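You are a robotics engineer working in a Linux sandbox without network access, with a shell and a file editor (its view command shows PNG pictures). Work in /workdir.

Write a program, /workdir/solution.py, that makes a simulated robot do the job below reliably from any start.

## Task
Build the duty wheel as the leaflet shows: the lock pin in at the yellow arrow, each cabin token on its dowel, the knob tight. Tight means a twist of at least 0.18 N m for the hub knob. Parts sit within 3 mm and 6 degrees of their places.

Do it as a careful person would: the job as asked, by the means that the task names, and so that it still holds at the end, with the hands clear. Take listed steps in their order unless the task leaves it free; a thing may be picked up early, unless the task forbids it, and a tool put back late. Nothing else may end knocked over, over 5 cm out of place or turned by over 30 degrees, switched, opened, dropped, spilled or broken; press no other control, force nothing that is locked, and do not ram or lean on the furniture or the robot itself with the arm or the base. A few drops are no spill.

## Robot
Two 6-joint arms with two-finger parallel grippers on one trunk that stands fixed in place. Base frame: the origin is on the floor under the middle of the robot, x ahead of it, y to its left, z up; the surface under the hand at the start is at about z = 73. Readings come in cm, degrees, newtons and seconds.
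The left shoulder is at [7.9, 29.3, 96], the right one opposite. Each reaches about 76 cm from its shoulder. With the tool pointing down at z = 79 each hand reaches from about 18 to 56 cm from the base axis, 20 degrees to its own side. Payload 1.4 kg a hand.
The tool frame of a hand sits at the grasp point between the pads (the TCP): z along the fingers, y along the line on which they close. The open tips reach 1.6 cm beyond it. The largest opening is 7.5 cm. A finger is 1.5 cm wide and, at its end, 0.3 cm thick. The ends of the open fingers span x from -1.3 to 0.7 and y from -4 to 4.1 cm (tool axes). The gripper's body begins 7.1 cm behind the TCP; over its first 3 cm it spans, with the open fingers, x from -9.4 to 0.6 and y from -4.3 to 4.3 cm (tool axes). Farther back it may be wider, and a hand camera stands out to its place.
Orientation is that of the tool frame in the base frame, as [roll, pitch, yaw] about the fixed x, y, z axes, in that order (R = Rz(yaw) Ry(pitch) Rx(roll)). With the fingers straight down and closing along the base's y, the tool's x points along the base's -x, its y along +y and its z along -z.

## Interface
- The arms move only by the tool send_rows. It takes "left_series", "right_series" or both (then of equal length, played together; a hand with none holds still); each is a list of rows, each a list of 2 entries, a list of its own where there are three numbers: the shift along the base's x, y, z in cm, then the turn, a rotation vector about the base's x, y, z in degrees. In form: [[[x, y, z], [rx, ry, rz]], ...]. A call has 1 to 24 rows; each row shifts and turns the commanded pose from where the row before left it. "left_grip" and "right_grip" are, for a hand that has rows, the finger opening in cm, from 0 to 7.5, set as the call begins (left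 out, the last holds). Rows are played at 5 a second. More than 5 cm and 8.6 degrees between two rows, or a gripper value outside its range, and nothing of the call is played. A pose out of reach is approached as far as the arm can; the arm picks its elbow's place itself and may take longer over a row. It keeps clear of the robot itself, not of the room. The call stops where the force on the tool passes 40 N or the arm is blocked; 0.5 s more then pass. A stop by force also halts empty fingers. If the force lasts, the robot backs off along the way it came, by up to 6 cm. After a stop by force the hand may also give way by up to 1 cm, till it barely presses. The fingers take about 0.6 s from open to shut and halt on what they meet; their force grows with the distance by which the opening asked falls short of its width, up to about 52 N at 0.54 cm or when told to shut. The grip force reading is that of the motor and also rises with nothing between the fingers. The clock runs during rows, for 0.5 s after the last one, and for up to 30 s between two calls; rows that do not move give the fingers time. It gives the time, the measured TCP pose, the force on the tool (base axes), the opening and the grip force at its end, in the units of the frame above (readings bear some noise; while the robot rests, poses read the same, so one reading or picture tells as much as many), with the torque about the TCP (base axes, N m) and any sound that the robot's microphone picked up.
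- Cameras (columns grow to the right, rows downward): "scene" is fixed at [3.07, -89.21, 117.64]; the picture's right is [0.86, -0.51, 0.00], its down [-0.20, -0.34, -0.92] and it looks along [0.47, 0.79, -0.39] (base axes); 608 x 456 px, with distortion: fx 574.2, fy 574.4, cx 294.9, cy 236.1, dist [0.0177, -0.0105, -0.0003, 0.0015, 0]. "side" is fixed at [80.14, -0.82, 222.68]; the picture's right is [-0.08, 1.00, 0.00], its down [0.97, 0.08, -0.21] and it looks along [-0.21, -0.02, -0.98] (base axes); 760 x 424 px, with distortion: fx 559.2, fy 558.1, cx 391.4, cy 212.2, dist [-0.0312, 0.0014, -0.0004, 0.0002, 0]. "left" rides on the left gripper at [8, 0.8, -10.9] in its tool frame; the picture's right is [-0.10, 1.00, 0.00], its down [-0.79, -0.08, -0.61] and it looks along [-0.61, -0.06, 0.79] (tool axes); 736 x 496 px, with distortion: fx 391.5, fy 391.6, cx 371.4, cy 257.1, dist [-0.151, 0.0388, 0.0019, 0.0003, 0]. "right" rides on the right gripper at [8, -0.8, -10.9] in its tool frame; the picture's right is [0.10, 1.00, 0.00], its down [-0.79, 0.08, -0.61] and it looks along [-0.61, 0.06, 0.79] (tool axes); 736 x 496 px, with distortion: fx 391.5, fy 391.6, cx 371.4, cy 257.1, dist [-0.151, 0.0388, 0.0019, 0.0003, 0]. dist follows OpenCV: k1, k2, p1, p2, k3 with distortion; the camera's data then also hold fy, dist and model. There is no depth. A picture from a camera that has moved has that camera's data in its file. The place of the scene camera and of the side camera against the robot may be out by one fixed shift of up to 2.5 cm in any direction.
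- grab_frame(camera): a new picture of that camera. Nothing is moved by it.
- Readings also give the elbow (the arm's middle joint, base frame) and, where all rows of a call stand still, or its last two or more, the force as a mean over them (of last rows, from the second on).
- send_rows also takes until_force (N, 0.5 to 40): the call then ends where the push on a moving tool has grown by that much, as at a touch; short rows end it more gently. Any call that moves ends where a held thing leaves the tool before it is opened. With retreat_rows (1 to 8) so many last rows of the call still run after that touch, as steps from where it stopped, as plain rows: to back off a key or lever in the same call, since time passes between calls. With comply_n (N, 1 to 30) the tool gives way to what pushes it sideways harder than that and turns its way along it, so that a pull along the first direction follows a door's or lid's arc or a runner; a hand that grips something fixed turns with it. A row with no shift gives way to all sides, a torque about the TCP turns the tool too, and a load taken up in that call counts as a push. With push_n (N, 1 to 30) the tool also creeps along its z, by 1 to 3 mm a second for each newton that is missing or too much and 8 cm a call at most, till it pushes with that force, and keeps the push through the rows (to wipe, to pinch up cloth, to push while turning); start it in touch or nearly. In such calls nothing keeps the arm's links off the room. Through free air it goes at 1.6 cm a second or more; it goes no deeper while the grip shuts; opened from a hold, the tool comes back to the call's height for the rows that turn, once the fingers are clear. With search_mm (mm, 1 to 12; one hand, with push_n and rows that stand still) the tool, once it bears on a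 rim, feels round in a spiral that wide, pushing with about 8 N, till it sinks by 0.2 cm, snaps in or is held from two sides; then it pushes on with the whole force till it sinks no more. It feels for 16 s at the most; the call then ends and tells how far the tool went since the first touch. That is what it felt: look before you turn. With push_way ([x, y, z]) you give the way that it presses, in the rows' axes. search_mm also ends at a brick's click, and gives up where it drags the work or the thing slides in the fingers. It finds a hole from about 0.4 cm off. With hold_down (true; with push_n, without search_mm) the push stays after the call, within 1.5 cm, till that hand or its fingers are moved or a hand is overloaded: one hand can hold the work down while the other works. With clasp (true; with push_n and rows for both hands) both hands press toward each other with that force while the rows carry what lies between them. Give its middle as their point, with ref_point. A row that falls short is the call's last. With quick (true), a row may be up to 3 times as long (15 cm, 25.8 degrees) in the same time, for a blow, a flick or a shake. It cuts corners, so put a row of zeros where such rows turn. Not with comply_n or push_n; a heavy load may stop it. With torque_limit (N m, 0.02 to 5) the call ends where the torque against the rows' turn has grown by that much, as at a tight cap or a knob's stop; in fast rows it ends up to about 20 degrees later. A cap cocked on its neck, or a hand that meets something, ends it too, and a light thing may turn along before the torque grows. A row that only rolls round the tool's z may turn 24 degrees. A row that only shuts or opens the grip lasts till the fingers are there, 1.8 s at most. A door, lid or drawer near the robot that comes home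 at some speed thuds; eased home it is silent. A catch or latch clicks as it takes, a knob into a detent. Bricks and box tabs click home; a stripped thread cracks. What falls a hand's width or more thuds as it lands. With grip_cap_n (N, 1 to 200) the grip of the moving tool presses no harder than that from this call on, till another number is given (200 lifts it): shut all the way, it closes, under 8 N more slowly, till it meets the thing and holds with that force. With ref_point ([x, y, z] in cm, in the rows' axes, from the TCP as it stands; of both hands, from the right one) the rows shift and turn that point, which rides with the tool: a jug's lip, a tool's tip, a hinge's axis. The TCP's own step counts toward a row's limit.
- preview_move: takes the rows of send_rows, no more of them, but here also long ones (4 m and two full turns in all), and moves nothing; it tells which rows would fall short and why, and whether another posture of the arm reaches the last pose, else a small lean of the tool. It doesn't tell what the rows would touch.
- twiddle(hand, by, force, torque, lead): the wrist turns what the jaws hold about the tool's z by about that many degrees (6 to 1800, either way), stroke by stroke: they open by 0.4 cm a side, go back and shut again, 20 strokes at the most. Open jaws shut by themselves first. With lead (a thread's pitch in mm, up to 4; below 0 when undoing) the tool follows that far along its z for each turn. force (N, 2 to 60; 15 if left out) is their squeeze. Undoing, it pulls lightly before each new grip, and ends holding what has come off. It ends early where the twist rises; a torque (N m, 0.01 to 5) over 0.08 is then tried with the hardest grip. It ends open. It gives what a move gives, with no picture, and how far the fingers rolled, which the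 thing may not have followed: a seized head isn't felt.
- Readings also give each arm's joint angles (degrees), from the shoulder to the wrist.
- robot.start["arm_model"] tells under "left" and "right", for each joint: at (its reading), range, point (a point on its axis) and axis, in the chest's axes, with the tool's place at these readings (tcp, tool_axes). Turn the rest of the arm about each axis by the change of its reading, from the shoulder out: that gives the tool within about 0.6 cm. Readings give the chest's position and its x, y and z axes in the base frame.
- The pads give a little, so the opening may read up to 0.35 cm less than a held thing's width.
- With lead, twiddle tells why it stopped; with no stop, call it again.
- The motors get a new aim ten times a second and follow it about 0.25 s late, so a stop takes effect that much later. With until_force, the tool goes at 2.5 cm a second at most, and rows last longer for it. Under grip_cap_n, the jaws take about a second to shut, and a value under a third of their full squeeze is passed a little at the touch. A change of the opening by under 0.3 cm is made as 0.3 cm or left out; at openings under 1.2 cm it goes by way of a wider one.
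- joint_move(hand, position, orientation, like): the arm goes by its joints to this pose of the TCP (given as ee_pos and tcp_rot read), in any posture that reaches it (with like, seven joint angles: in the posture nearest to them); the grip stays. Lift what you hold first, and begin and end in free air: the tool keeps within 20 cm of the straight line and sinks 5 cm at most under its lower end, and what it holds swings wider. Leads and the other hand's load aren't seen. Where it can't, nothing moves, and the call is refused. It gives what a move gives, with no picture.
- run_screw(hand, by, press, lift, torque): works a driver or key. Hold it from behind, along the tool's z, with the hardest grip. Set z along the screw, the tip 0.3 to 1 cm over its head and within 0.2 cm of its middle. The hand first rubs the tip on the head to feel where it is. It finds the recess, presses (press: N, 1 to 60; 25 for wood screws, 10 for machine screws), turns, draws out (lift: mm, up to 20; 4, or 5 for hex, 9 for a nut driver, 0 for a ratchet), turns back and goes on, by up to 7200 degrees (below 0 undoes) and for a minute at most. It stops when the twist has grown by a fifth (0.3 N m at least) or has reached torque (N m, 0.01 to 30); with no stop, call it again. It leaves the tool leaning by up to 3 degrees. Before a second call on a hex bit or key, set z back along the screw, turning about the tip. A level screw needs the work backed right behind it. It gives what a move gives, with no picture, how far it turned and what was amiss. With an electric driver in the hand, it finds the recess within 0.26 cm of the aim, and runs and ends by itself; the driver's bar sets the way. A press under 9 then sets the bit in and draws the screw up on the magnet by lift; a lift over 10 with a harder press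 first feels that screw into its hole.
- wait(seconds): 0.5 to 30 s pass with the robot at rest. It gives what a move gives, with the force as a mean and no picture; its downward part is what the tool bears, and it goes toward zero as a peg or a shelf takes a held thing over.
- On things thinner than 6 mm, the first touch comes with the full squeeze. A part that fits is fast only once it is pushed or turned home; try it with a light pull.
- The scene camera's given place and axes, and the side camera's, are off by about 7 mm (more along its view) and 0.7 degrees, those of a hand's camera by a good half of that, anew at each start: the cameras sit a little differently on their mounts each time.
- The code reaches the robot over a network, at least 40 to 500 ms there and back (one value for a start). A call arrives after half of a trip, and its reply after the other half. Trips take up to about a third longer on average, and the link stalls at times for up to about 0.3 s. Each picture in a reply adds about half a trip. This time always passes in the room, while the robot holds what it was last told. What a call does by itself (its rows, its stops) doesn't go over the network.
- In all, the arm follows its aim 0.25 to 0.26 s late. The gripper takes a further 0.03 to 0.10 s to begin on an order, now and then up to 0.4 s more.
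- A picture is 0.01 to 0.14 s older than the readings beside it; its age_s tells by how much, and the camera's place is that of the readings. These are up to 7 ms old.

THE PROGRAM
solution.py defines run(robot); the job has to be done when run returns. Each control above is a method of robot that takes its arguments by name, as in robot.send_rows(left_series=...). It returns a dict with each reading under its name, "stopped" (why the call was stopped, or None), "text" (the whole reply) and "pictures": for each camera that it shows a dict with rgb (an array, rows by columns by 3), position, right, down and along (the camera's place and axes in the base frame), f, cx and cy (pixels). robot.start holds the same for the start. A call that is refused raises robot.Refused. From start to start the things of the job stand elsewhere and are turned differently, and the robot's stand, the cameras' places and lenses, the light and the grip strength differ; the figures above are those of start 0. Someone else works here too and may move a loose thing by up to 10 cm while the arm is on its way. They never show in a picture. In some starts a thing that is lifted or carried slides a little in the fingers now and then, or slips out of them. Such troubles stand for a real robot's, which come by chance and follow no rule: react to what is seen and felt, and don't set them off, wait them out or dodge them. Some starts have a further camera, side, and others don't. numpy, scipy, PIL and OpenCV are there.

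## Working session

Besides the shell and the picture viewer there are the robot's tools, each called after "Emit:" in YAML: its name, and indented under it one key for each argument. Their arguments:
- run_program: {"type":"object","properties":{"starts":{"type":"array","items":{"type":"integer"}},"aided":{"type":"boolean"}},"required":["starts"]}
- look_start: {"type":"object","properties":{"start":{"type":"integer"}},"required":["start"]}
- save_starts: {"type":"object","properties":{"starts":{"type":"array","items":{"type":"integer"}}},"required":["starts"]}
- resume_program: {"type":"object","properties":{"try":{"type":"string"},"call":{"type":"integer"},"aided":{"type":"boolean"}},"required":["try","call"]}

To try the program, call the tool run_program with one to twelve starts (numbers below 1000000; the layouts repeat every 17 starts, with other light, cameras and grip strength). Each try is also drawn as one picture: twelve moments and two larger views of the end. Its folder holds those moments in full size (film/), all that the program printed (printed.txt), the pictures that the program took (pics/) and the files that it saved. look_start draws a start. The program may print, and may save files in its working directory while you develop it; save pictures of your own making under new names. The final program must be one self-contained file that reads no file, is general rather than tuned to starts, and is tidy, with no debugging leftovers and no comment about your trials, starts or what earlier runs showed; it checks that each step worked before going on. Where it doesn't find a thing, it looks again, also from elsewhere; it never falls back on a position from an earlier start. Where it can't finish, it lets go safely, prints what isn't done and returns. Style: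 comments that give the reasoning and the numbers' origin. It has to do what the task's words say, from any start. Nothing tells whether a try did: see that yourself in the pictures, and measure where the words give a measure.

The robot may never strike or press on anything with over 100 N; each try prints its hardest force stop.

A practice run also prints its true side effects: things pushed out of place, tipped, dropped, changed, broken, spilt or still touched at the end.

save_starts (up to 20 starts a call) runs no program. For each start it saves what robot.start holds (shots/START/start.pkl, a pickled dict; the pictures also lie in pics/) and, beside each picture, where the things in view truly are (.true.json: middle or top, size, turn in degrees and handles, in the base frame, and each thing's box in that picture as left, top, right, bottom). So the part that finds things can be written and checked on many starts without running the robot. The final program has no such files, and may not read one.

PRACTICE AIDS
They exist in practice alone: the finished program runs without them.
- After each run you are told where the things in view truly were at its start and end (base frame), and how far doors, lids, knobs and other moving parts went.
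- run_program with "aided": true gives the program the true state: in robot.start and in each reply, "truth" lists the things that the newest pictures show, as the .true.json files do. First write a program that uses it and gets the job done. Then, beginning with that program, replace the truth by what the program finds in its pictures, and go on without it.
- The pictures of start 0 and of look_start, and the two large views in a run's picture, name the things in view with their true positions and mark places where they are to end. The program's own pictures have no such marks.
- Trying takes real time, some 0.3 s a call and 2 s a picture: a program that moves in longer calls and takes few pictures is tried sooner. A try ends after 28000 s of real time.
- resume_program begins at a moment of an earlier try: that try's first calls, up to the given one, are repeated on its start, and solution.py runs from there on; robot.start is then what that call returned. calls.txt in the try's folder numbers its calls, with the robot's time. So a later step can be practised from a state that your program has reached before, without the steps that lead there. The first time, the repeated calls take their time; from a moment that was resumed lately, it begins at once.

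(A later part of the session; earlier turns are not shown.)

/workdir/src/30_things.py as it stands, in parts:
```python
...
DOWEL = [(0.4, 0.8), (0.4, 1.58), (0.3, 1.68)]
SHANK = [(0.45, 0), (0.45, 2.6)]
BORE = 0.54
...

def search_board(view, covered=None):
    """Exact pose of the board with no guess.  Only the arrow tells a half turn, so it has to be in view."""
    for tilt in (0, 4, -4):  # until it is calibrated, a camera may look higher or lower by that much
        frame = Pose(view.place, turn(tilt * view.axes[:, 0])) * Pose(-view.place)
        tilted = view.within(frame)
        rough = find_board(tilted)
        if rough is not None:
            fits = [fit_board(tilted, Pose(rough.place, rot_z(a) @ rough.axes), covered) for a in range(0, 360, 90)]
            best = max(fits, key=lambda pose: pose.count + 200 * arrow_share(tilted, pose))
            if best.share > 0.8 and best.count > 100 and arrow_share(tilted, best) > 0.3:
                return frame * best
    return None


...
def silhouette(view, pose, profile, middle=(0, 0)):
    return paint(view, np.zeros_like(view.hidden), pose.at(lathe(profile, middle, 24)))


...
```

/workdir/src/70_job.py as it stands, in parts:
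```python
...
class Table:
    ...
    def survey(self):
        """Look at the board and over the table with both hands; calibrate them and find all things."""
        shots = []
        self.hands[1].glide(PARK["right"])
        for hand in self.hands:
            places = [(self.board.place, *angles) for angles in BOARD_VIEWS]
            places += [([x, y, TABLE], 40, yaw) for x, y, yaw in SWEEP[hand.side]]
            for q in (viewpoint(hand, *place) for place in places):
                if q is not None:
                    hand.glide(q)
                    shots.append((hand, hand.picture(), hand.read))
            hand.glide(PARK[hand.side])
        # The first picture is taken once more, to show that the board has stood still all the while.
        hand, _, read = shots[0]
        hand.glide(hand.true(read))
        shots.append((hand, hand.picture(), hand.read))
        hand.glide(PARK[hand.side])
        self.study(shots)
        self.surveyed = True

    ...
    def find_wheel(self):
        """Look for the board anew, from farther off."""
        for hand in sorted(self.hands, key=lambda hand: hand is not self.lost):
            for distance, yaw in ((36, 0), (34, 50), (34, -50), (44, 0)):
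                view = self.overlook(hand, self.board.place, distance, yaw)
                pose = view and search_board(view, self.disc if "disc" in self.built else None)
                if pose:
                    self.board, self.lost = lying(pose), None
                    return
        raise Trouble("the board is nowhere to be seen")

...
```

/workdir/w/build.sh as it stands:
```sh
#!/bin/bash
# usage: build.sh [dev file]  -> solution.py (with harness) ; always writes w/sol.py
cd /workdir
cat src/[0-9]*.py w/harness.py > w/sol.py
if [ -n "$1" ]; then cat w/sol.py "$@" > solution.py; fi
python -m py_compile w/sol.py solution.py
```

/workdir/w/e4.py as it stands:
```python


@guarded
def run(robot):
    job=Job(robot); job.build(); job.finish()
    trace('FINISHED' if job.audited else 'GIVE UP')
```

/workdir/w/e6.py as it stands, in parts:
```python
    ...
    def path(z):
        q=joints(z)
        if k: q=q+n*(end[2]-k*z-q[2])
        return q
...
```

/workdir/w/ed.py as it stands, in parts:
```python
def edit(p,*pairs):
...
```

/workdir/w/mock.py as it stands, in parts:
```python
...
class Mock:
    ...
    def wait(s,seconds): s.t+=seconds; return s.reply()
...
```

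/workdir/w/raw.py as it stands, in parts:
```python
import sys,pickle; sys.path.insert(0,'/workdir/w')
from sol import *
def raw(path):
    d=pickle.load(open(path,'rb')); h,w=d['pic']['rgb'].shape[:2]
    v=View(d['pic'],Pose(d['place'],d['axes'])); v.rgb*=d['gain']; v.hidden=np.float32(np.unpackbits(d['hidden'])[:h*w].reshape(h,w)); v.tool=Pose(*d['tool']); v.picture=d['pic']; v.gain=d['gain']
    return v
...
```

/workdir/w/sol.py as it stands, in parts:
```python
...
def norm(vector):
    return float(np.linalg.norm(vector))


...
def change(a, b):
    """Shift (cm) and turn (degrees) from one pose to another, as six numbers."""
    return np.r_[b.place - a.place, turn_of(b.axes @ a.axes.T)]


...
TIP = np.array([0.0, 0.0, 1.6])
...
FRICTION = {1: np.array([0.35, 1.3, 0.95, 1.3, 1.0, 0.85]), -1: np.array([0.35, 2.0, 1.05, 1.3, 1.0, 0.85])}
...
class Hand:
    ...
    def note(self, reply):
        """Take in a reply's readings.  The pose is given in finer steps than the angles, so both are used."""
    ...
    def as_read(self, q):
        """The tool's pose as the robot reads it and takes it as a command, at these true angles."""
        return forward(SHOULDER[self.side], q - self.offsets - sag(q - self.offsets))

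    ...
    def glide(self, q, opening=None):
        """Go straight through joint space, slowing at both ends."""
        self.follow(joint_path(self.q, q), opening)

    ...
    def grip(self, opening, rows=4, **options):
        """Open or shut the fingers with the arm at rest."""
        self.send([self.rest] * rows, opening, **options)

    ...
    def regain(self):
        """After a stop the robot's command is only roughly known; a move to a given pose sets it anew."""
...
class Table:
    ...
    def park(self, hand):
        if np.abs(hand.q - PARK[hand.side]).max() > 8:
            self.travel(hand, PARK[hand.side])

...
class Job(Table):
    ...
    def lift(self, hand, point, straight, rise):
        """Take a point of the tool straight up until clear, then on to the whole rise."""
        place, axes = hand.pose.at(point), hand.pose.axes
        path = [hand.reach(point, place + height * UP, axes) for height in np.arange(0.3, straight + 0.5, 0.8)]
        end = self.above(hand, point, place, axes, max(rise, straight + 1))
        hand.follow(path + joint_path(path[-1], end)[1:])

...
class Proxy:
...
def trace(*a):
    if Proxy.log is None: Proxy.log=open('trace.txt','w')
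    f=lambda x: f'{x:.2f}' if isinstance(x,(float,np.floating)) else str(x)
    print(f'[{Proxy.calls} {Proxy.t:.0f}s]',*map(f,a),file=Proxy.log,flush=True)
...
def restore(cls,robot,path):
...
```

```bash
cd /workdir && grep -n -E "TROUBLE|CHECKPOINT|=====|screw" runs/036_start74/trace.txt | cut -c1-200; echo; awk '/CHECKPOINT put_green1/,/CHECKPOINT put_purple1/' runs/036_start74/trace.txt | cut -c1-220
```

```text
1:[0 0s] CHECKPOINT find_parts1
5:[51 111s] CHECKPOINT put_spacer1
6:[51 111s] ===== spacer 1.44 left 20 -20.72 -41.97 None
24:[75 174s] CHECKPOINT put_disc1
25:[75 174s] ===== disc 0.27 right 8 -16.94 27.86 None
30:[88 209s] TROUBLE the right arm was stopped: stopped in row 8 (right hand): the held thing left the tool; the commanded pose is now the measured one
31:[92 218s] CHECKPOINT put_disc2
32:[94 221s] ===== disc 0.27 right 8 0.79 33.57 None
46:[117 266s] CHECKPOINT turn_arrow1
48:[119 269s] CHECKPOINT put_pin1
49:[119 269s] ===== pin 1.18 right 35 12.99 40.74 None
65:[141 313s] CHECKPOINT put_blue1
66:[141 313s] ===== blue 1.22 left 15 -75.38 -34.74 None
80:[162 361s] CHECKPOINT put_yellow1
81:[162 361s] ===== yellow 1.35 left 30 -17.06 -37.95 None
93:[180 397s] CHECKPOINT put_red1
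94:[180 397s] ===== red 1.78 right 40 69.65 24.79 None
110:[206 458s] CHECKPOINT put_green1
111:[206 458s] ===== green 1.01 left 20 -25.81 -48.85 None
116:[215 480s] TROUBLE the left arm was stopped: stopped in row 8 (left hand): the held thing left the tool; the commanded pose is now the measured one
117:[219 488s] CHECKPOINT put_green2
122:[230 513s] ===== green 1.02 right 20 60.23 29.38 None
143:[261 582s] CHECKPOINT put_purple1
144:[261 582s] ===== purple 0.53 left 8 3.34 -46.68 None
146:[266 595s] TROUBLE the purple has been moved
147:[268 599s] CHECKPOINT put_purple2
148:[268 599s] ===== purple 0.96 left 20 4.44 -46.68 None
160:[286 636s] CHECKPOINT put_orange1
161:[286 636s] ===== orange 1.13 left 15 -10.87 0.90 None
173:[304 674s] CHECKPOINT put_collar1
174:[304 674s] ===== collar 1.44 left 40 -17.98 -41.74 None
188:[324 715s] CHECKPOINT put_knob1
189:[324 715s] ===== knob 0.71 left 20 6.38 -46.95 None
203:[344 758s] CHECKPOINT tighten_knob1
204:[344 758s] screw right 8 -66.99 133.01
206:[352 789s] TROUBLE the right hand does not get to its place
207:[354 793s] CHECKPOINT tighten_knob2
208:[354 793s] screw right 8 -66.02 133.98
210:[361 815s] TROUBLE the right hand does not get to its place
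211:[363 819s] CHECKPOINT tighten_knob3
212:[363 819s] screw right 15 -65.99 134.01
214:[370 842s] TROUBLE the right hand does not get to its place
215:[372 845s] CHECKPOINT tighten_knob4
216:[372 845s] screw right 0 -66.41 133.59
218:[379 868s] TROUBLE the right hand does not get to its place
219:[381 872s] CHECKPOINT tighten_knob5
220:[381 872s] screw left 20 -111.90 28.10
295:[493 1173s] CHECKPOINT look_over1

[206 458s] CHECKPOINT put_green1
[206 458s] ===== green 1.01 left 20 -25.81 -48.85 None
[209 466s] far [32.61 17.24 72.72] 1.00
[211 470s] near [32.79 17.43 72.58] 0.73 miss [0.4  0.18 0.23] J3 142
[213 475s] near [32.79 17.46 72.58] 0.76 miss [ 0.01  0.05 -0.02] J3 142
[214 477s] grip 4.06 41.20
[215 480s] TROUBLE the left arm was stopped: stopped in row 8 (left hand): the held thing left the tool; the commanded pose is now the measured one
[219 488s] CHECKPOINT put_green2
[221 492s] done green [-0. -0. -0.] 1.70 0.00 0.00
[223 496s] done green [ 0. -0. -0.] 1.70 0.00 0.00
[226 505s] done green [-0.  0. -0.] 1.70 0.00 0.00
[228 509s] done green [0. 0. 0.] 1.70 0.00 0.00
[230 513s] ===== green 1.02 right 20 60.23 29.38 None
[233 523s] far [33.68 17.07 73.05] 1.00
[235 527s] near [33.57 17.22 73.04] 1.00 miss [-0.09  0.43  0.39] J3 59
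[237 532s] near [33.59 17.22 73.03] 1.00 miss [0.29 0.11 0.27] J3 60
[239 536s] near [33.58 17.2  73.04] 0.99 miss [-0.09 -0.18  0.2 ] J3 60
[241 540s] near [33.61 17.23 73.05] 0.99 miss [0.16 0.05 0.28] J3 60
[243 544s] near [33.58 17.21 73.04] 1.00 miss [-0.17  0.    0.04] J3 59
[244 547s] grip 4.05 40.90
[247 554s]   held [ 0.57  0.01 -0.03] up [-0.85  1.08] 0.93 95
[247 554s]   at [-0.11  0.2   3.64] lean 1.49 wheel [45.88 -4.9  74.15] 0.36 0.96 265 F [1.0, -0.5, 0.8] J3 107
[249 558s]   held [ 0.57  0.01 -0.03] up [-0.85  1.08] 1.00 102
[249 558s]   at [-0.11 -0.26  1.1 ] lean 0.39 wheel [45.78 -4.65 74.13] 0.36 0.97 250 F [0.7, 0.1, 1.3] J3 111
[251 563s]   held [ 0.57  0.01 -0.03] up [-0.85  1.08] 1.00 102
[251 563s]   at [-0.05 -0.06  1.2 ] lean 0.43 wheel [45.77 -4.65 74.13] 0.29 0.96 246 F [1.0, -0.5, 1.6] J3 110
[253 567s]   held [ 0.57  0.01 -0.03] up [-0.85  1.07] 1.00 102
[253 567s]   at [-0.2  -0.03  1.35] lean 0.71 wheel [45.79 -4.64 74.12] 0.30 0.97 251 F [-0.4, 0.1, 0.6] J3 110
[255 572s]   held [ 0.57  0.01 -0.03] up [-0.85  1.07] 1.00 102
[255 572s]   at [-0.08 -0.01  1.29] lean 0.41 wheel [45.8  -4.65 74.14] 0.31 0.97 249 F [0.2, -0.8, 1.3] J3 110
[257 576s]   held [ 0.57  0.01 -0.03] up [-0.85  1.07] 1.00 102
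[257 576s]   at [-0.07 -0.03  0.05] lean 2.04 wheel [45.83 -4.6  74.15] 1.88 0.97 268 F [-0.1, -0.9, 4.0] J3 111
[261 582s] done green [0. 0. 0.] 1.70 1.00 1.00
[261 582s] CHECKPOINT put_purple1
```

```bash
cd /workdir && sed -n 25,110p runs/036_start74/trace.txt | cut -c1-200; sed -n 200,225p runs/036_start74/trace.txt | cut -c1-220; ls runs/036_start74 | head -50; sed -n 340,362p runs/036_start74/calls.txt | cut -c1-300
```

```text
[75 174s] ===== disc 0.27 right 8 -16.94 27.86 None
[81 193s] far [ 38.41 -39.49  73.03] 0.98
[83 197s] near [ 38.42 -39.33  72.78] 0.95 miss [ 0.19  0.21 -0.11] J3 119
[85 202s] near [ 38.41 -39.32  72.75] 0.90 miss [-0.01 -0.1   0.06] J3 119
[86 204s] grip 3.13 40.70
[88 209s] TROUBLE the right arm was stopped: stopped in row 8 (right hand): the held thing left the tool; the commanded pose is now the measured one
[92 218s] CHECKPOINT put_disc2
[94 221s] ===== disc 0.27 right 8 0.79 33.57 None
[99 232s] far [ 45.66 -29.69  73.71] 0.98
[101 236s] near [ 45.58 -29.43  73.45] 0.94 miss [ 0.12  0.18 -0.2 ] J3 101
[103 241s] near [ 45.58 -29.43  73.42] 0.88 miss [ 0.03  0.03 -0.03] J3 102
[104 243s] grip 3.16 40.70
[107 249s]   held [-0.03  0.05  0.09] up [-1.85 -0.89] 0.94 250
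[107 249s]   at [-0.4   0.2   6.79] lean 1.79 wheel [45.84 -4.56 74.2 ] 0.42 0.97 257 F [-3.9, -1.3, -1.2] J3 63
[109 253s]   held [-0.03  0.05  0.09] up [-1.82 -0.9 ] 0.95 254
[109 253s]   at [-0.04 -0.1   4.56] lean 0.22 wheel [45.84 -4.56 74.2 ] 0.42 0.97 257 F [0.0, -0.1, -0.9] J3 65
[111 257s]   held [-0.04  0.05  0.09] up [-1.76 -1.  ] 0.95 252
[111 257s]   at [ 0.02 -0.02  2.72] lean 0.20 wheel [45.84 -4.56 74.2 ] 0.42 0.97 257 F [0.6, 0.0, -0.9] J3 68
[113 260s]   held [-0.03  0.05  0.08] up [-1.68 -0.93] 0.91 242
[113 260s]   at [-0.01 -0.09 -0.04] lean 0.24 wheel [45.84 -4.56 74.2 ] 0.42 0.97 257 F [1.5, 0.6, 4.7] J3 70
[117 266s] disc [-0.07 -0.02  0.9 ] -0.59 0.06 0.97 267 0.99 180
[117 266s] CHECKPOINT turn_arrow1
[119 269s] disc [-0.06 -0.03  0.9 ] -0.55 0.08 0.97 267 0.99 180
[119 269s] CHECKPOINT put_pin1
[119 269s] ===== pin 1.18 right 35 12.99 40.74 None
[121 273s] far [ 65.16 -16.86  72.74] 1.00
[123 278s] near [ 65.08 -16.56  72.75] 1.00 miss [-0.25  0.36 -0.73] J3 64
[125 282s] near [ 65.25 -16.5   72.65] 1.00 miss [ 0.2  -0.06 -0.16] J3 65
[126 285s] grip 1.66 41.70
[129 290s]   held [-0.21 -0.02  0.43] up [ 0.15 -0.16] 1.00 39
[129 290s]   at [0.36 0.12 4.97] lean 0.06 wheel [45.66 -4.7  74.45] 0.41 0.93 185 F [4.1, 2.1, -0.9] J3 92
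[131 295s]   held [-0.21 -0.02  0.43] up [ 0.15 -0.16] 1.00 39
[131 295s]   at [-0.11 -0.2   3.16] lean 0.28 wheel [45.58 -4.66 74.17] 0.51 0.88 205 F [0.1, 0.1, 1.1] J3 95
[133 299s]   held [-0.21 -0.02  0.43] up [ 0.15 -0.16] 1.00 39
[133 299s]   at [-0.06 -0.12  3.21] lean 0.39 wheel [45.58 -4.65 74.19] 0.52 0.87 201 F [0.3, -0.4, 1.7] J3 94
[135 304s]   held [-0.21 -0.02  0.43] up [ 0.15 -0.16] 0.97 38
[135 304s]   at [0.13 0.16 1.8 ] lean 0.25 wheel [45.59 -4.65 74.16] 0.56 0.90 234 F [0.6, 0.0, 2.3] J3 95
[137 307s]   held [-0.21 -0.02  0.43] up [ 0.15 -0.16] 0.00 0
[137 307s]   at [ 0.13  0.18 -0.13] lean 0.42 wheel [45.65 -4.8  74.15] 0.48 0.93 227 F [-0.5, 0.3, 1.3] J3 97
[141 313s] done pin [-0.03  0.03 -0.04] -0.94 0.96 0.97
[141 313s] CHECKPOINT put_blue1
[141 313s] ===== blue 1.22 left 15 -75.38 -34.74 None
[144 323s] far [24.97 17.17 72.91] 0.90
[146 328s] near [25.04 17.24 72.61] 0.57 miss [ 0.04  0.2  -0.06] J3 151
[148 332s] near [25.05 17.22 72.59] 0.56 miss [ 0.03 -0.05 -0.01] J3 151
[149 334s] grip 4.09 40.90
[152 341s]   held [-0.07  0.01 -0.02] up [0.03 0.25] 0.85 86
[152 341s]   at [0.33 0.33 4.36] lean 0.65 wheel [45.87 -5.12 74.2 ] 0.12 0.94 229 F [-4.8, 3.5, -0.2] J3 53
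[154 345s]   held [-0.    0.01 -0.01] up [0.35 0.27] 0.98 101
[154 345s]   at [ 0.04 -0.41  2.33] lean 0.93 wheel [46.07 -4.93 74.14] 0.10 0.91 232 F [0.1, -1.0, 1.4] J3 55
[156 350s]   held [-0.    0.01 -0.01] up [0.35 0.27] 1.00 102
[156 350s]   at [-0.04  0.07  1.52] lean 0.10 wheel [46.04 -4.93 74.17] 0.09 0.93 239 F [0.8, 0.0, 1.1] J3 56
[158 354s]   held [-0.    0.01 -0.01] up [0.35 0.27] 0.71 73
[158 354s]   at [ 0.02  0.03 -0.03] lean 0.51 wheel [46.07 -4.94 74.17] 0.52 0.91 241 F [1.1, -0.4, 2.3] J3 56
[162 361s] done blue [ 0.01  0.01 -0.02] 1.68 0.98 0.98
[162 361s] CHECKPOINT put_yellow1
[162 361s] ===== yellow 1.35 left 30 -17.06 -37.95 None
[164 364s] far [49.78 17.15 72.71] 0.99
[166 369s] near [49.82 17.16 72.58] 0.90 miss [0.11 0.12 0.04] J3 111
[168 373s] near [49.8  17.17 72.55] 0.70 miss [-0.05 -0.05  0.04] J3 111
[169 375s] grip 4.07 40.80
[172 382s]   held [ 0.01  0.02 -0.15] up [-0.27  0.94] 0.97 96
[172 382s]   at [ 0.24 -0.3   4.09] lean 0.57 wheel [45.82 -4.88 74.29] 0.31 0.88 215 F [-2.6, 1.0, -0.4] J3 56
[174 386s]   held [ 0.01  0.02 -0.15] up [-0.27  0.94] 1.00 99
[174 386s]   at [ 0.04 -0.03  1.88] lean 0.36 wheel [45.95 -4.87 74.25] 0.28 0.93 300 F [0.0, -0.5, 0.3] J3 62
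[176 391s]   held [ 0.01  0.02 -0.15] up [-0.27  0.94] 1.00 99
[176 391s]   at [-0.01  0.01  0.  ] lean 0.58 wheel [45.99 -4.88 74.25] 1.05 0.93 303 F [-0.5, -1.0, 2.4] J3 62
[180 397s] done yellow [ 0.03 -0.01 -0.04] 1.66 1.00 1.00
[180 397s] CHECKPOINT put_red1
[180 397s] ===== red 1.78 right 40 69.65 24.79 None
[184 410s] far [29.15 29.02 73.12] 0.98
[186 415s] near [28.78 29.27 73.18] 1.00 miss [-0.24  0.37 -0.5 ] J3 57
[188 419s] near [28.8  29.26 73.2 ] 0.91 miss [ 0.24 -0.13  0.25] J3 57
[190 424s] near [28.81 29.27 73.2 ] 0.99 miss [-0.13  0.03 -0.23] J3 57
[192 428s] near [28.78 29.24 73.22] 0.97 miss [-0.    0.02  0.15] J3 56
[193 430s] grip 4.06 40.90
[196 438s]   held [-0.13  0.02 -0.11] up [-0.83 -0.09] 0.63 53
[196 438s]   at [-0.17 -0.1   3.52] lean 0.81 wheel [45.81 -4.95 74.07] 0.58 0.93 314 F [-0.8, 0.0, 2.7] J3 118
[198 443s]   held [-0.13  0.01 -0.09] up [-0.62 -0.24] 0.65 54
[198 443s]   at [-0.01 -0.35  1.23] lean 0.39 wheel [45.71 -4.71 74.05] 0.57 0.91 254 F [0.1, -0.1, 1.1] J3 119
[200 447s]   held [-0.12  0.01 -0.1 ] up [-0.62 -0.03] 0.69 58
[200 447s]   at [-0.01 -0.1   1.39] lean 0.35 wheel [45.69 -4.72 74.06] 0.59 0.92 262 F [0.3, 0.0, 1.2] J3 119
[202 452s]   held [-0.15 -0.   -0.07] up [-0.47 -0.34] 0.72 60
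[202 452s]   at [ 0.05  0.04 -0.01] lean 0.54 wheel [45.72 -4.71 74.03] 0.56 0.88 231 F [1.1, 0.1, 1.3] J3 120
[206 458s] done red [ 0.    0.02 -0.02] 1.68 1.00 1.00
[206 458s] CHECKPOINT put_green1
[340 752s]   held [0.03 0.03 0.11] up [-0.52  0.22] 0.52 31
[340 752s]   at [ 0.02 -0.07  0.73] lean 0.17 wheel [46.06 -4.91 74.14] 0.30 0.95 635 F [-1.2, 0.1, 6.8] J3 63
[344 758s] done knob [ 0.    0.   -0.01] 4.79 0.89 0.90
[344 758s] CHECKPOINT tighten_knob1
[344 758s] screw right 8 -66.99 133.01
[347 769s] done knob [-0.04 -0.04  0.04] 4.84 0.80 0.81
[352 789s] TROUBLE the right hand does not get to its place
[354 793s] CHECKPOINT tighten_knob2
[354 793s] screw right 8 -66.02 133.98
[356 795s] done knob [-0.03 -0.05  0.03] 4.85 0.77 0.82
[361 815s] TROUBLE the right hand does not get to its place
[363 819s] CHECKPOINT tighten_knob3
[363 819s] screw right 15 -65.99 134.01
[365 822s] done knob [-0.04 -0.05  0.03] 4.88 0.53 0.56
[370 842s] TROUBLE the right hand does not get to its place
[372 845s] CHECKPOINT tighten_knob4
[372 845s] screw right 0 -66.41 133.59
[374 848s] done knob [-0.04 -0.03  0.01] 4.88 0.72 0.76
[379 868s] TROUBLE the right hand does not get to its place
[381 872s] CHECKPOINT tighten_knob5
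[381 872s] screw left 20 -111.90 28.10
[384 882s] done knob [-0.01 -0.06 -0.05] 4.82 0.65 0.67
[387 891s] done knob [ 0.05 -0.05 -0.02] 4.82 0.60 0.65
[387 891s]    miss [ 0.24  0.19 -0.03] board [46.18 -4.67 74.4 ] -2.56
[389 895s] grip 3.35 11.50
[390 900s]    stroke [0. 0. 0.] [-0.3  -0.14 -0.16] F [-4.4, 2.4, -0.7] T [0.07, 0.07, 0.06] 11.70
calls.txt
dbg
film
film.png
pics
printed.txt
solution.py
state_find_parts1.pkl
state_look_over1.pkl
state_put_blue1.pkl
state_put_collar1.pkl
state_put_disc1.pkl
state_put_disc2.pkl
state_put_green1.pkl
state_put_green2.pkl
state_put_knob1.pkl
state_put_orange1.pkl
state_put_pin1.pkl
state_put_purple1.pkl
state_put_purple2.pkl
state_put_red1.pkl
state_put_spacer1.pkl
state_put_yellow1.pkl
state_tighten_knob1.pkl
state_tighten_knob2.pkl
state_tighten_knob3.pkl
state_tighten_knob4.pkl
state_tighten_knob5.pkl
state_turn_arrow1.pkl
trace.txt
340 752.1 s grab_frame
341 754.0 s send_rows
342 755.6 s send_rows
343 758.0 s send_rows
344 758.5 s grab_frame
345 763.9 s send_rows
346 769.4 s send_rows
347 769.8 s grab_frame
348 773.8 s send_rows
349 777.7 s send_rows
350 781.6 s send_rows
351 785.5 s send_rows
352 789.3 s send_rows
353 791.0 s send_rows
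354 793.1 s send_rows
355 795.4 s send_rows
356 795.7 s grab_frame
357 799.7 s send_rows
358 803.6 s send_rows
359 807.5 s send_rows
360 811.3 s send_rows
361 815.2 s send_rows
362 816.8 s send_rows
```

```bash
cd /workdir && cat > /tmp/t1.py <<'E'
import sys,glob,pickle; sys.path.insert(0,'/workdir/w')
from sol import *
L=[]
for f in glob.glob('runs/036_start74/state_*.pkl'):
    try: j=restore(Job,None,f)
    except Exception as e: print(f,e); continue
    L.append((Proxy.calls,f.split('state_')[1],j))
for c,n,j in sorted(L,key=lambda x:x[0]):
    h=j.hands[1]
    print(c,n,h.lead[1]-FRICTION[1],h.lead[-1]-FRICTION[-1], change(h.command,h.as_read(h.q)))
E
python /tmp/t1.py; sed -n 86,95p runs/036_start74/calls.txt; cat runs/036_start74/printed.txt | head -30
```

```text
0 find_parts1.pkl [0. 0. 0. 0. 0. 0.] [0. 0. 0. 0. 0. 0.] [0. 0. 0. 0. 0. 0.]
51 put_spacer1.pkl [0. 0. 0. 0. 0. 0.] [0. 0. 0. 0. 0. 0.] [-0.08  0.02 -0.24 -0.18  1.98 -0.63]
75 put_disc1.pkl [0. 0. 0. 0. 0. 0.] [0. 0. 0. 0. 0. 0.] [-0.08  0.02 -0.24 -0.18  1.98 -0.63]
92 put_disc2.pkl [0. 0. 0. 0. 0. 0.] [0. 0. 0. 0. 0. 0.] [-0.04  0.04 -0.23  0.16  0.47 -0.05]
117 turn_arrow1.pkl [ 0.09  0.1  -0.49  0.   -0.19  0.  ] [ 0.   0.   0.  -0.3  0.   0. ] [-0.33 -0.27 -2.07 -1.1   1.66  0.06]
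119 put_pin1.pkl [ 0.09  0.1  -0.49  0.   -0.19  0.  ] [ 0.   0.   0.  -0.3  0.   0. ] [-0.46 -0.13 -2.35 -2.06  1.57 -0.64]
141 put_blue1.pkl [ 0.07  0.28 -0.3   0.   -0.09 -0.05] [0.   0.   0.   0.25 0.   0.  ] [-0.29 -0.35 -2.25 -1.25  1.41 -0.05]
162 put_yellow1.pkl [ 0.07  0.28 -0.3   0.   -0.09 -0.05] [0.   0.   0.   0.25 0.   0.  ] [ 1.07  0.17 -0.18  0.4  -0.79  0.96]
180 put_red1.pkl [ 0.07  0.28 -0.3   0.   -0.09 -0.05] [0.   0.   0.   0.25 0.   0.  ] [ 1.07  0.17 -0.18  0.4  -0.79  0.96]
206 put_green1.pkl [ 0.09  0.1  -0.36  0.   -0.12  0.02] [ 0.    0.    0.   -0.07  0.    0.  ] [-0.51 -0.26 -1.76 -0.64  1.31  0.01]
219 put_green2.pkl [ 0.09  0.1  -0.36  0.   -0.12  0.02] [ 0.    0.    0.   -0.07  0.    0.  ] [ 0.16 -0.09 -1.15 -0.86  1.56  1.01]
261 put_purple1.pkl [-0.2  -1.3   0.89  0.    0.72 -0.97] [0.   0.   0.   0.07 0.   0.  ] [-0.33 -0.28 -2.55 -1.37  2.19 -0.04]
268 put_purple2.pkl [-0.2  -1.3   0.89  0.    0.72 -0.97] [0.   0.   0.   0.07 0.   0.  ] [ 0.33 -0.33 -2.02 -1.62  2.48  1.82]
286 put_orange1.pkl [-0.2  -1.3   0.89  0.    0.72 -0.97] [0.   0.   0.   0.07 0.   0.  ] [ 0.33 -0.33 -2.02 -1.62  2.48  1.82]
304 put_collar1.pkl [-0.2  -1.3   0.89  0.    0.72 -0.97] [0.   0.   0.   0.07 0.   0.  ] [ 0.33 -0.33 -2.02 -1.62  2.48  1.82]
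324 put_knob1.pkl [-0.2  -1.3   0.89  0.    0.72 -0.97] [0.   0.   0.   0.07 0.   0.  ] [ 0.33 -0.33 -2.02 -1.62  2.48  1.82]
344 tighten_knob1.pkl [-0.2  -1.3   0.89  0.    0.72 -0.97] [0.   0.   0.   0.07 0.   0.  ] [ 0.33 -0.33 -2.02 -1.62  2.48  1.82]
354 tighten_knob2.pkl [-0.01  0.38 -1.3   0.    0.86 -1.01] [ 0.   0.   0.  -1.3  0.   0. ] [-0.13 -0.18 -2.67 -0.5   0.55 -0.06]
363 tighten_knob3.pkl [-0.02  0.55 -1.3   0.    0.78 -0.93] [ 0.   0.   0.  -1.3  0.   0. ] [-0.07 -0.12 -2.74 -0.39  0.36  0.05]
372 tighten_knob4.pkl [ 0.08  0.72 -1.3   0.    0.71 -0.77] [ 0.   0.   0.  -1.3  0.   0. ] [-0.14 -0.21 -2.73 -0.31  0.34 -0.05]
381 tighten_knob5.pkl [-0.05  0.51 -1.3   0.    0.93 -1.1 ] [ 0.   0.   0.  -1.3  0.   0. ] [-0.07 -0.16 -2.66 -0.5   0.44  0.16]
493 look_over1.pkl [-0.05  0.51 -1.3   0.    0.93 -1.1 ] [ 0.   0.   0.  -1.3  0.   0. ] [ 1.11 -0.47 -1.16 -2.    0.86  1.72]
86 203.7 s send_rows
87 206.2 s send_rows
88 209.4 s send_rows
89 211.1 s send_rows
90 213.6 s send_rows
91 216.8 s send_rows
92 217.8 s joint_move
93 220.7 s send_rows
94 221.1 s grab_frame
95 224.9 s send_rows
Trouble: the right arm was stopped: stopped in row 8 (right hand): the held thing left the tool; the commanded pose is now the measured one.
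Trouble: the left arm was stopped: stopped in row 8 (left hand): the held thing left the tool; the commanded pose is now the measured one.
Trouble: the purple has been moved.
Trouble: the right hand does not get to its place.
Trouble: the right hand does not get to its place.
Trouble: the right hand does not get to its place.
Trouble: the right hand does not get to its place.
The knob was tightened to a reading of 0.45 N m.
The duty wheel is built.
```

```bash
cd /workdir && cat > w/e24.py <<'E'


@guarded
def run(robot):
    job=restore(Job,robot,'/workdir/runs/036_start74/state_put_green2.pkl')
    l,r=job.hands
    l.note(robot.start); r.note(robot.start)
    trace(robot.start['text'])
    def prev(tag,h):
        for d in ([100,0,0],[0,0,100],[0,100*(1 if h is l else -1),0]):
            t=robot.preview_move(**{h.side+'_series':[[d,[0,0,0]]]})['text']; trace(tag,h.side,d,t[t.find('short by'):][:40])
        trace('   mine',h.command.place,'meas',h.as_read(h.q).place)
    prev('after stop',r)
    r.note(robot.wait(seconds=1)); l.note(r.reply)
    l.aimed, l.command = l.q, l.as_read(l.q)
    l.grip(5.8); job.lift(l,TIP,3,5); job.park(l)
    r.note(l.reply); prev('before jm',r)
    l.regain(); r.note(l.reply); prev('after left jm',r)
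    r.regain(); prev('after right jm',r)
    q=r.q; r.glide(q+[0,-8,0,0,0,0]); r.glide(q); prev('after glide',r)
    l.regain(); r.note(l.reply); prev('after left jm',r)
E
bash w/build.sh w/e24.py; sed -n 212,220p runs/036_start74/calls.txt
```

```text
212 474.7 s send_rows
213 475.1 s grab_frame
214 476.9 s send_rows
215 479.9 s send_rows
216 481.6 s send_rows
217 484.1 s send_rows
218 486.9 s send_rows
219 488.0 s joint_move
220 491.7 s send_rows
```

Emit:
resume_program:
  try: "036_start74"
  call: 215

```text
start 74: the program ran to its end; ended at 503 s after 27 calls; force stops 0; side effects: none; picture: runs/039_start74/film.png
truly, at the start (base frame, cm): duty board middle [45.9, -4.9, 76.2], turned -3.0 degrees; spacer ring middle [40.3, 17.3, 73.4], turned -38.0 degrees; brass collar middle [66.6, 11.1, 73.4], turned -92.0 degrees; dowel disc middle [38.2, -39.1, 74.2], turned -50.0 degrees; lock pin middle [65.2, -16.8, 75.7], turned 39.0 degrees; blue cabin token middle [24.9, 17.4, 73.7], turned 168.0 degrees; yellow cabin token middle [49.6, 17.0, 73.7], turned 3.0 degrees; red cabin token middle [29.4, 29.0, 73.7], turned -71.0 degrees; green cabin token middle [32.6, 17.4, 73.7], turned 105.0 degrees; purple cabin token middle [50.2, 32.0, 73.7], turned 31.0 degrees; orange cabin token middle [56.9, 20.5, 73.7], turned -93.0 degrees; hub knob middle [57.9, 35.2, 74.1], turned -97.0 degrees; pin holder middle [62.5, -28.0, 74.6], turned -90.0 degrees
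truly, at the end (base frame, cm): duty board middle [45.9, -4.9, 76.2], turned -3.0 degrees; spacer ring middle [45.8, -4.9, 74.9], turned -58.0 degrees; brass collar middle [66.6, 11.1, 73.4], turned -92.0 degrees; dowel disc middle [45.9, -4.9, 76.5], turned -4.0 degrees; lock pin middle [46.4, 3.6, 76.2], turned 67.0 degrees; blue cabin token middle [49.6, 0.6, 76.8], turned -150.0 degrees; yellow cabin token middle [52.5, -5.3, 76.8], turned -18.0 degrees; red cabin token middle [48.8, -10.8, 76.9], turned -116.0 degrees; green cabin token middle [34.0, 16.8, 73.7], turned 100.0 degrees; purple cabin token middle [50.2, 32.0, 73.7], turned 31.0 degrees; orange cabin token middle [56.9, 20.5, 73.7], turned -93.0 degrees; hub knob middle [57.9, 35.2, 74.1], turned -97.0 degrees; pin holder middle [62.5, -28.0, 74.6], turned -90.0 degrees
```

```bash
cd /workdir && cat runs/039_start74/trace.txt | cut -c1-200
```

```text
[219 0s] t: 479.9
left_ee_pos: [32.63, 16.96, 81.55]
left_tcp_rot: [179.2, 23.4, 153.7]
left_ft_force: [-0.5, -0.5, -1.9]
left_wrist_torque: [-0.02, -0.04, 0.0]
left_grip_width: 0.0
left_grasp_force: 1.4
left_joint angles: [26.5, 7.3, 0.0, 138.4, 10.9, 90.8, 0.2]
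left_elbow: [10.8, 27.61, 122.19]
right_ee_pos: [33.87, -37.45, 99.83]
right_tcp_rot: [178.8, 14.4, 168.6]
right_ft_force: [0.5, 0.1, -0.1]
right_wrist_torque: [-0.04, -0.03, 0.01]
right_grip_width: 5.26
right_grasp_force: 0.1
right_joint angles: [-15.6, 0.0, 0.0, 99.7, 66.0, 87.7, -4.1]
right_elbow: [7.91, -30.5, 122.41]
left joints allow a turn about the tool's z of: [120.0, -120.0]
chest position: [0.01, 0.0, 96.0]
chest axes: [[1.0, 0.0, 0.0], [0.0, 1.0, 0.0], [0.0, 0.0, 1.0]]
stopped in row 8 (left hand): the held thing left the tool; the commanded pose is now the measured one
[220 0s] after stop right [100, 0, 0] short by 81.8 cm and 0.0 degrees; no cle
[221 0s] after stop right [0, 0, 100] short by 90.9 cm and 0.0 degrees; no cle
[222 0s] after stop right [0, -100, 0] short by 72.0 cm and 0.0 degrees; no cle
[222 0s]    mine [ 33.67 -37.26 100.72] meas [ 33.86 -37.44  99.83]
[227 490s] before jm right [100, 0, 0] short by 81.8 cm and 0.0 degrees; no cle
[228 490s] before jm right [0, 0, 100] short by 90.9 cm and 0.0 degrees; no cle
[229 490s] before jm right [0, -100, 0] short by 72.0 cm and 0.0 degrees; no cle
[229 490s]    mine [ 33.67 -37.26 100.72] meas [ 33.89 -37.43  99.77]
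[231 492s] after left jm right [100, 0, 0] short by 81.8 cm and 0.0 degrees; no cle
[232 492s] after left jm right [0, 0, 100] short by 90.9 cm and 0.0 degrees; no cle
[233 492s] after left jm right [0, -100, 0] short by 72.0 cm and 0.0 degrees; no cle
[233 492s]    mine [ 33.67 -37.26 100.72] meas [ 33.9  -37.44  99.77]
[235 495s] after right jm right [100, 0, 0] short by 81.7 cm and 0.0 degrees; no cle
[236 495s] after right jm right [0, 0, 100] short by 90.9 cm and 0.0 degrees; no cle
[237 495s] after right jm right [0, -100, 0] short by 71.8 cm and 0.0 degrees; no cle
[237 495s]    mine [ 33.9  -37.44  99.96] meas [ 33.89 -37.43  99.79]
[240 500s] after glide right [100, 0, 0] short by 81.7 cm and 0.0 degrees; no cle
[241 500s] after glide right [0, 0, 100] short by 90.2 cm and 0.0 degrees; no cle
[242 500s] after glide right [0, -100, 0] short by 71.5 cm and 0.0 degrees; no cle
[242 500s]    mine [ 34.12 -37.49  98.77] meas [ 33.9  -37.48  99.62]
[244 502s] after left jm right [100, 0, 0] short by 81.7 cm and 0.0 degrees; no cle
[245 502s] after left jm right [0, 0, 100] short by 90.2 cm and 0.0 degrees; no cle
[246 502s] after left jm right [0, -100, 0] short by 71.5 cm and 0.0 degrees; no cle
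[246 502s]    mine [ 34.12 -37.49  98.77] meas [ 33.88 -37.47  99.6 ]
```

```bash
cd /workdir && cat > /tmp/e1.py <<'E'
import sys; sys.path.insert(0,'/workdir/w')
from ed import edit
edit('src/80_work.py',
('''        for hand in self.hands:
            if hand.astray:
                self.park(hand)
                hand.regain()
''','''        if any(hand.astray for hand in self.hands):
            for hand in self.hands:  # a stop sets back the commands of both arms
                self.park(hand)
                hand.regain()
'''))
edit('src/30_things.py',
('''def search_board(view, covered=None):
    """Exact pose of the board with no guess.  Only the arrow tells a half turn, so it has to be in view."""
''','''def search_board(view, laden=False):
    """Exact pose of the board with no guess.  Only the arrow tells a half turn, so it has to be in view."""
'''),
('''        if rough is not None:
            fits = [''','''        if rough is not None:
            covered = silhouette(tilted, rough, WHEEL) if laden else None
            fits = ['''),
('''SHANK = [''','''WHEEL = [(10.5, 0), (10.5, 1.7), (9.2, 3.2)]  # disc and tokens over the board's top, with a margin
SHANK = ['''))
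edit('src/70_job.py',
('''search_board(view, self.disc if "disc" in self.built else None)''','''search_board(view, "disc" in self.built)'''))
E
python /tmp/e1.py; bash w/build.sh w/e4.py
cat > /tmp/t2.py <<'E'
import sys,glob,pickle,re; sys.path.insert(0,'/workdir/w')
from raw import *
for d in sorted(glob.glob('runs/036_start*')):
    try: j=restore(Job,None,d+'/state_look_over1.pkl')
    except Exception as e: print(d,e); continue
    c=Proxy.calls
    fs=[f for f in sorted(glob.glob(d+'/dbg/*.pkl')) if int(f[-8:-4])>c][:1]
    j2=restore(Job,None,d+'/state_turn_arrow1.pkl'); c=Proxy.calls
    fs+=[f for f in sorted(glob.glob(d+'/dbg/*.pkl')) if int(f[-8:-4])>c][:1]
    for f in fs:
        v=raw(f); t=time.time(); p=search_board(v,True)
        print(f, None if p is None else (change(j.board,p),round(p.share,2),p.count), 'dist',round(norm(v.place-j.board.place)),round(time.time()-t,1))
E
python /tmp/t2.py
```

```text
runs/036_start68/dbg/0454.pkl (array([ 0.03, -0.02,  0.08,  0.15,  0.11, -0.72]), 0.0, 0) dist 32 0.3
runs/036_start68/dbg/0137.pkl (array([ 0.13, -0.15,  0.1 ,  0.12,  0.46, -0.43]), 0.0, 0) dist 20 0.3
runs/036_start69/dbg/0464.pkl (array([ 0.05,  0.16, -0.06, -0.23,  0.18,  0.2 ]), 0.0, 0) dist 32 0.3
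runs/036_start69/dbg/0116.pkl (array([-0.26, -0.65, -0.06, -0.19,  0.29,  0.07]), 0.0, 0) dist 21 0.3
runs/036_start70/dbg/0449.pkl (array([ 0.18, -0.57,  0.14,  0.26,  0.04,  1.67]), 0.0, 0) dist 33 0.3
runs/036_start70/dbg/0102.pkl (array([ 0.01, -0.06,  0.19,  0.49,  0.22,  2.23]), 0.0, 0) dist 22 0.3
runs/036_start71 [Errno 2] No such file or directory: 'runs/036_start71/state_look_over1.pkl'
runs/036_start73/dbg/0459.pkl (array([-0.08,  0.21,  0.08, -0.29,  0.19,  0.18]), 0.0, 0) dist 33 0.4
runs/036_start73/dbg/0121.pkl (array([-0.11, -0.41, -0.17, -0.25,  0.12, -0.01]), 0.0, 0) dist 23 0.3
runs/036_start74/dbg/0496.pkl (array([-0.03,  0.28, -0.1 ,  0.27, -0.03, -0.1 ]), 0.0, 0) dist 32 0.4
runs/036_start74/dbg/0119.pkl (array([ 0.16, -0.05,  0.11,  0.4 , -0.06, -0.4 ]), 0.0, 0) dist 23 0.4
runs/036_start78/dbg/0455.pkl (array([ 0.04,  0.27,  0.11, -0.16,  0.03,  0.78]), 0.0, 0) dist 32 0.4
runs/036_start78/dbg/0116.pkl (array([ 0.04, -0.06, -0.05,  0.24, -0.02,  0.69]), 0.0, 0) dist 22 0.3
runs/036_start79/dbg/0481.pkl (array([-0.01, -0.37, -0.07,  0.09,  0.15,  0.58]), 0.0, 0) dist 32 0.3
runs/036_start79/dbg/0103.pkl None dist 20 0.3
runs/036_start80/dbg/0412.pkl (array([ 0.01,  0.03,  0.12,  0.16, -0.19, -0.79]), 0.0, 0) dist 33 0.3
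runs/036_start80/dbg/0103.pkl (array([-0.02, -0.08,  0.05,  0.01,  0.16, -1.  ]), 0.0, 0) dist 21 0.3
runs/036_start81/dbg/0497.pkl (array([ 0.23, -0.36,  0.08,  0.05, -0.07,  1.31]), 0.0, 0) dist 33 0.3
runs/036_start81/dbg/0100.pkl (array([ 0.27, -0.09, -0.09,  0.3 ,  0.11,  1.32]), 0.0, 0) dist 22 0.3
runs/036_start82/dbg/0460.pkl (array([-0.13, -0.42, -0.14,  0.  ,  0.13,  1.06]), 0.0, 0) dist 32 0.3
runs/036_start82/dbg/0103.pkl (array([-0.09, -0.41,  0.05,  0.42,  0.  ,  0.31]), 0.0, 0) dist 21 0.3
runs/036_start84/dbg/0446.pkl (array([ 0.05, -0.09,  0.01, -0.02, -0.01, -1.2 ]), 0.0, 0) dist 36 0.3
runs/036_start84/dbg/0114.pkl None dist 24 1.0
```

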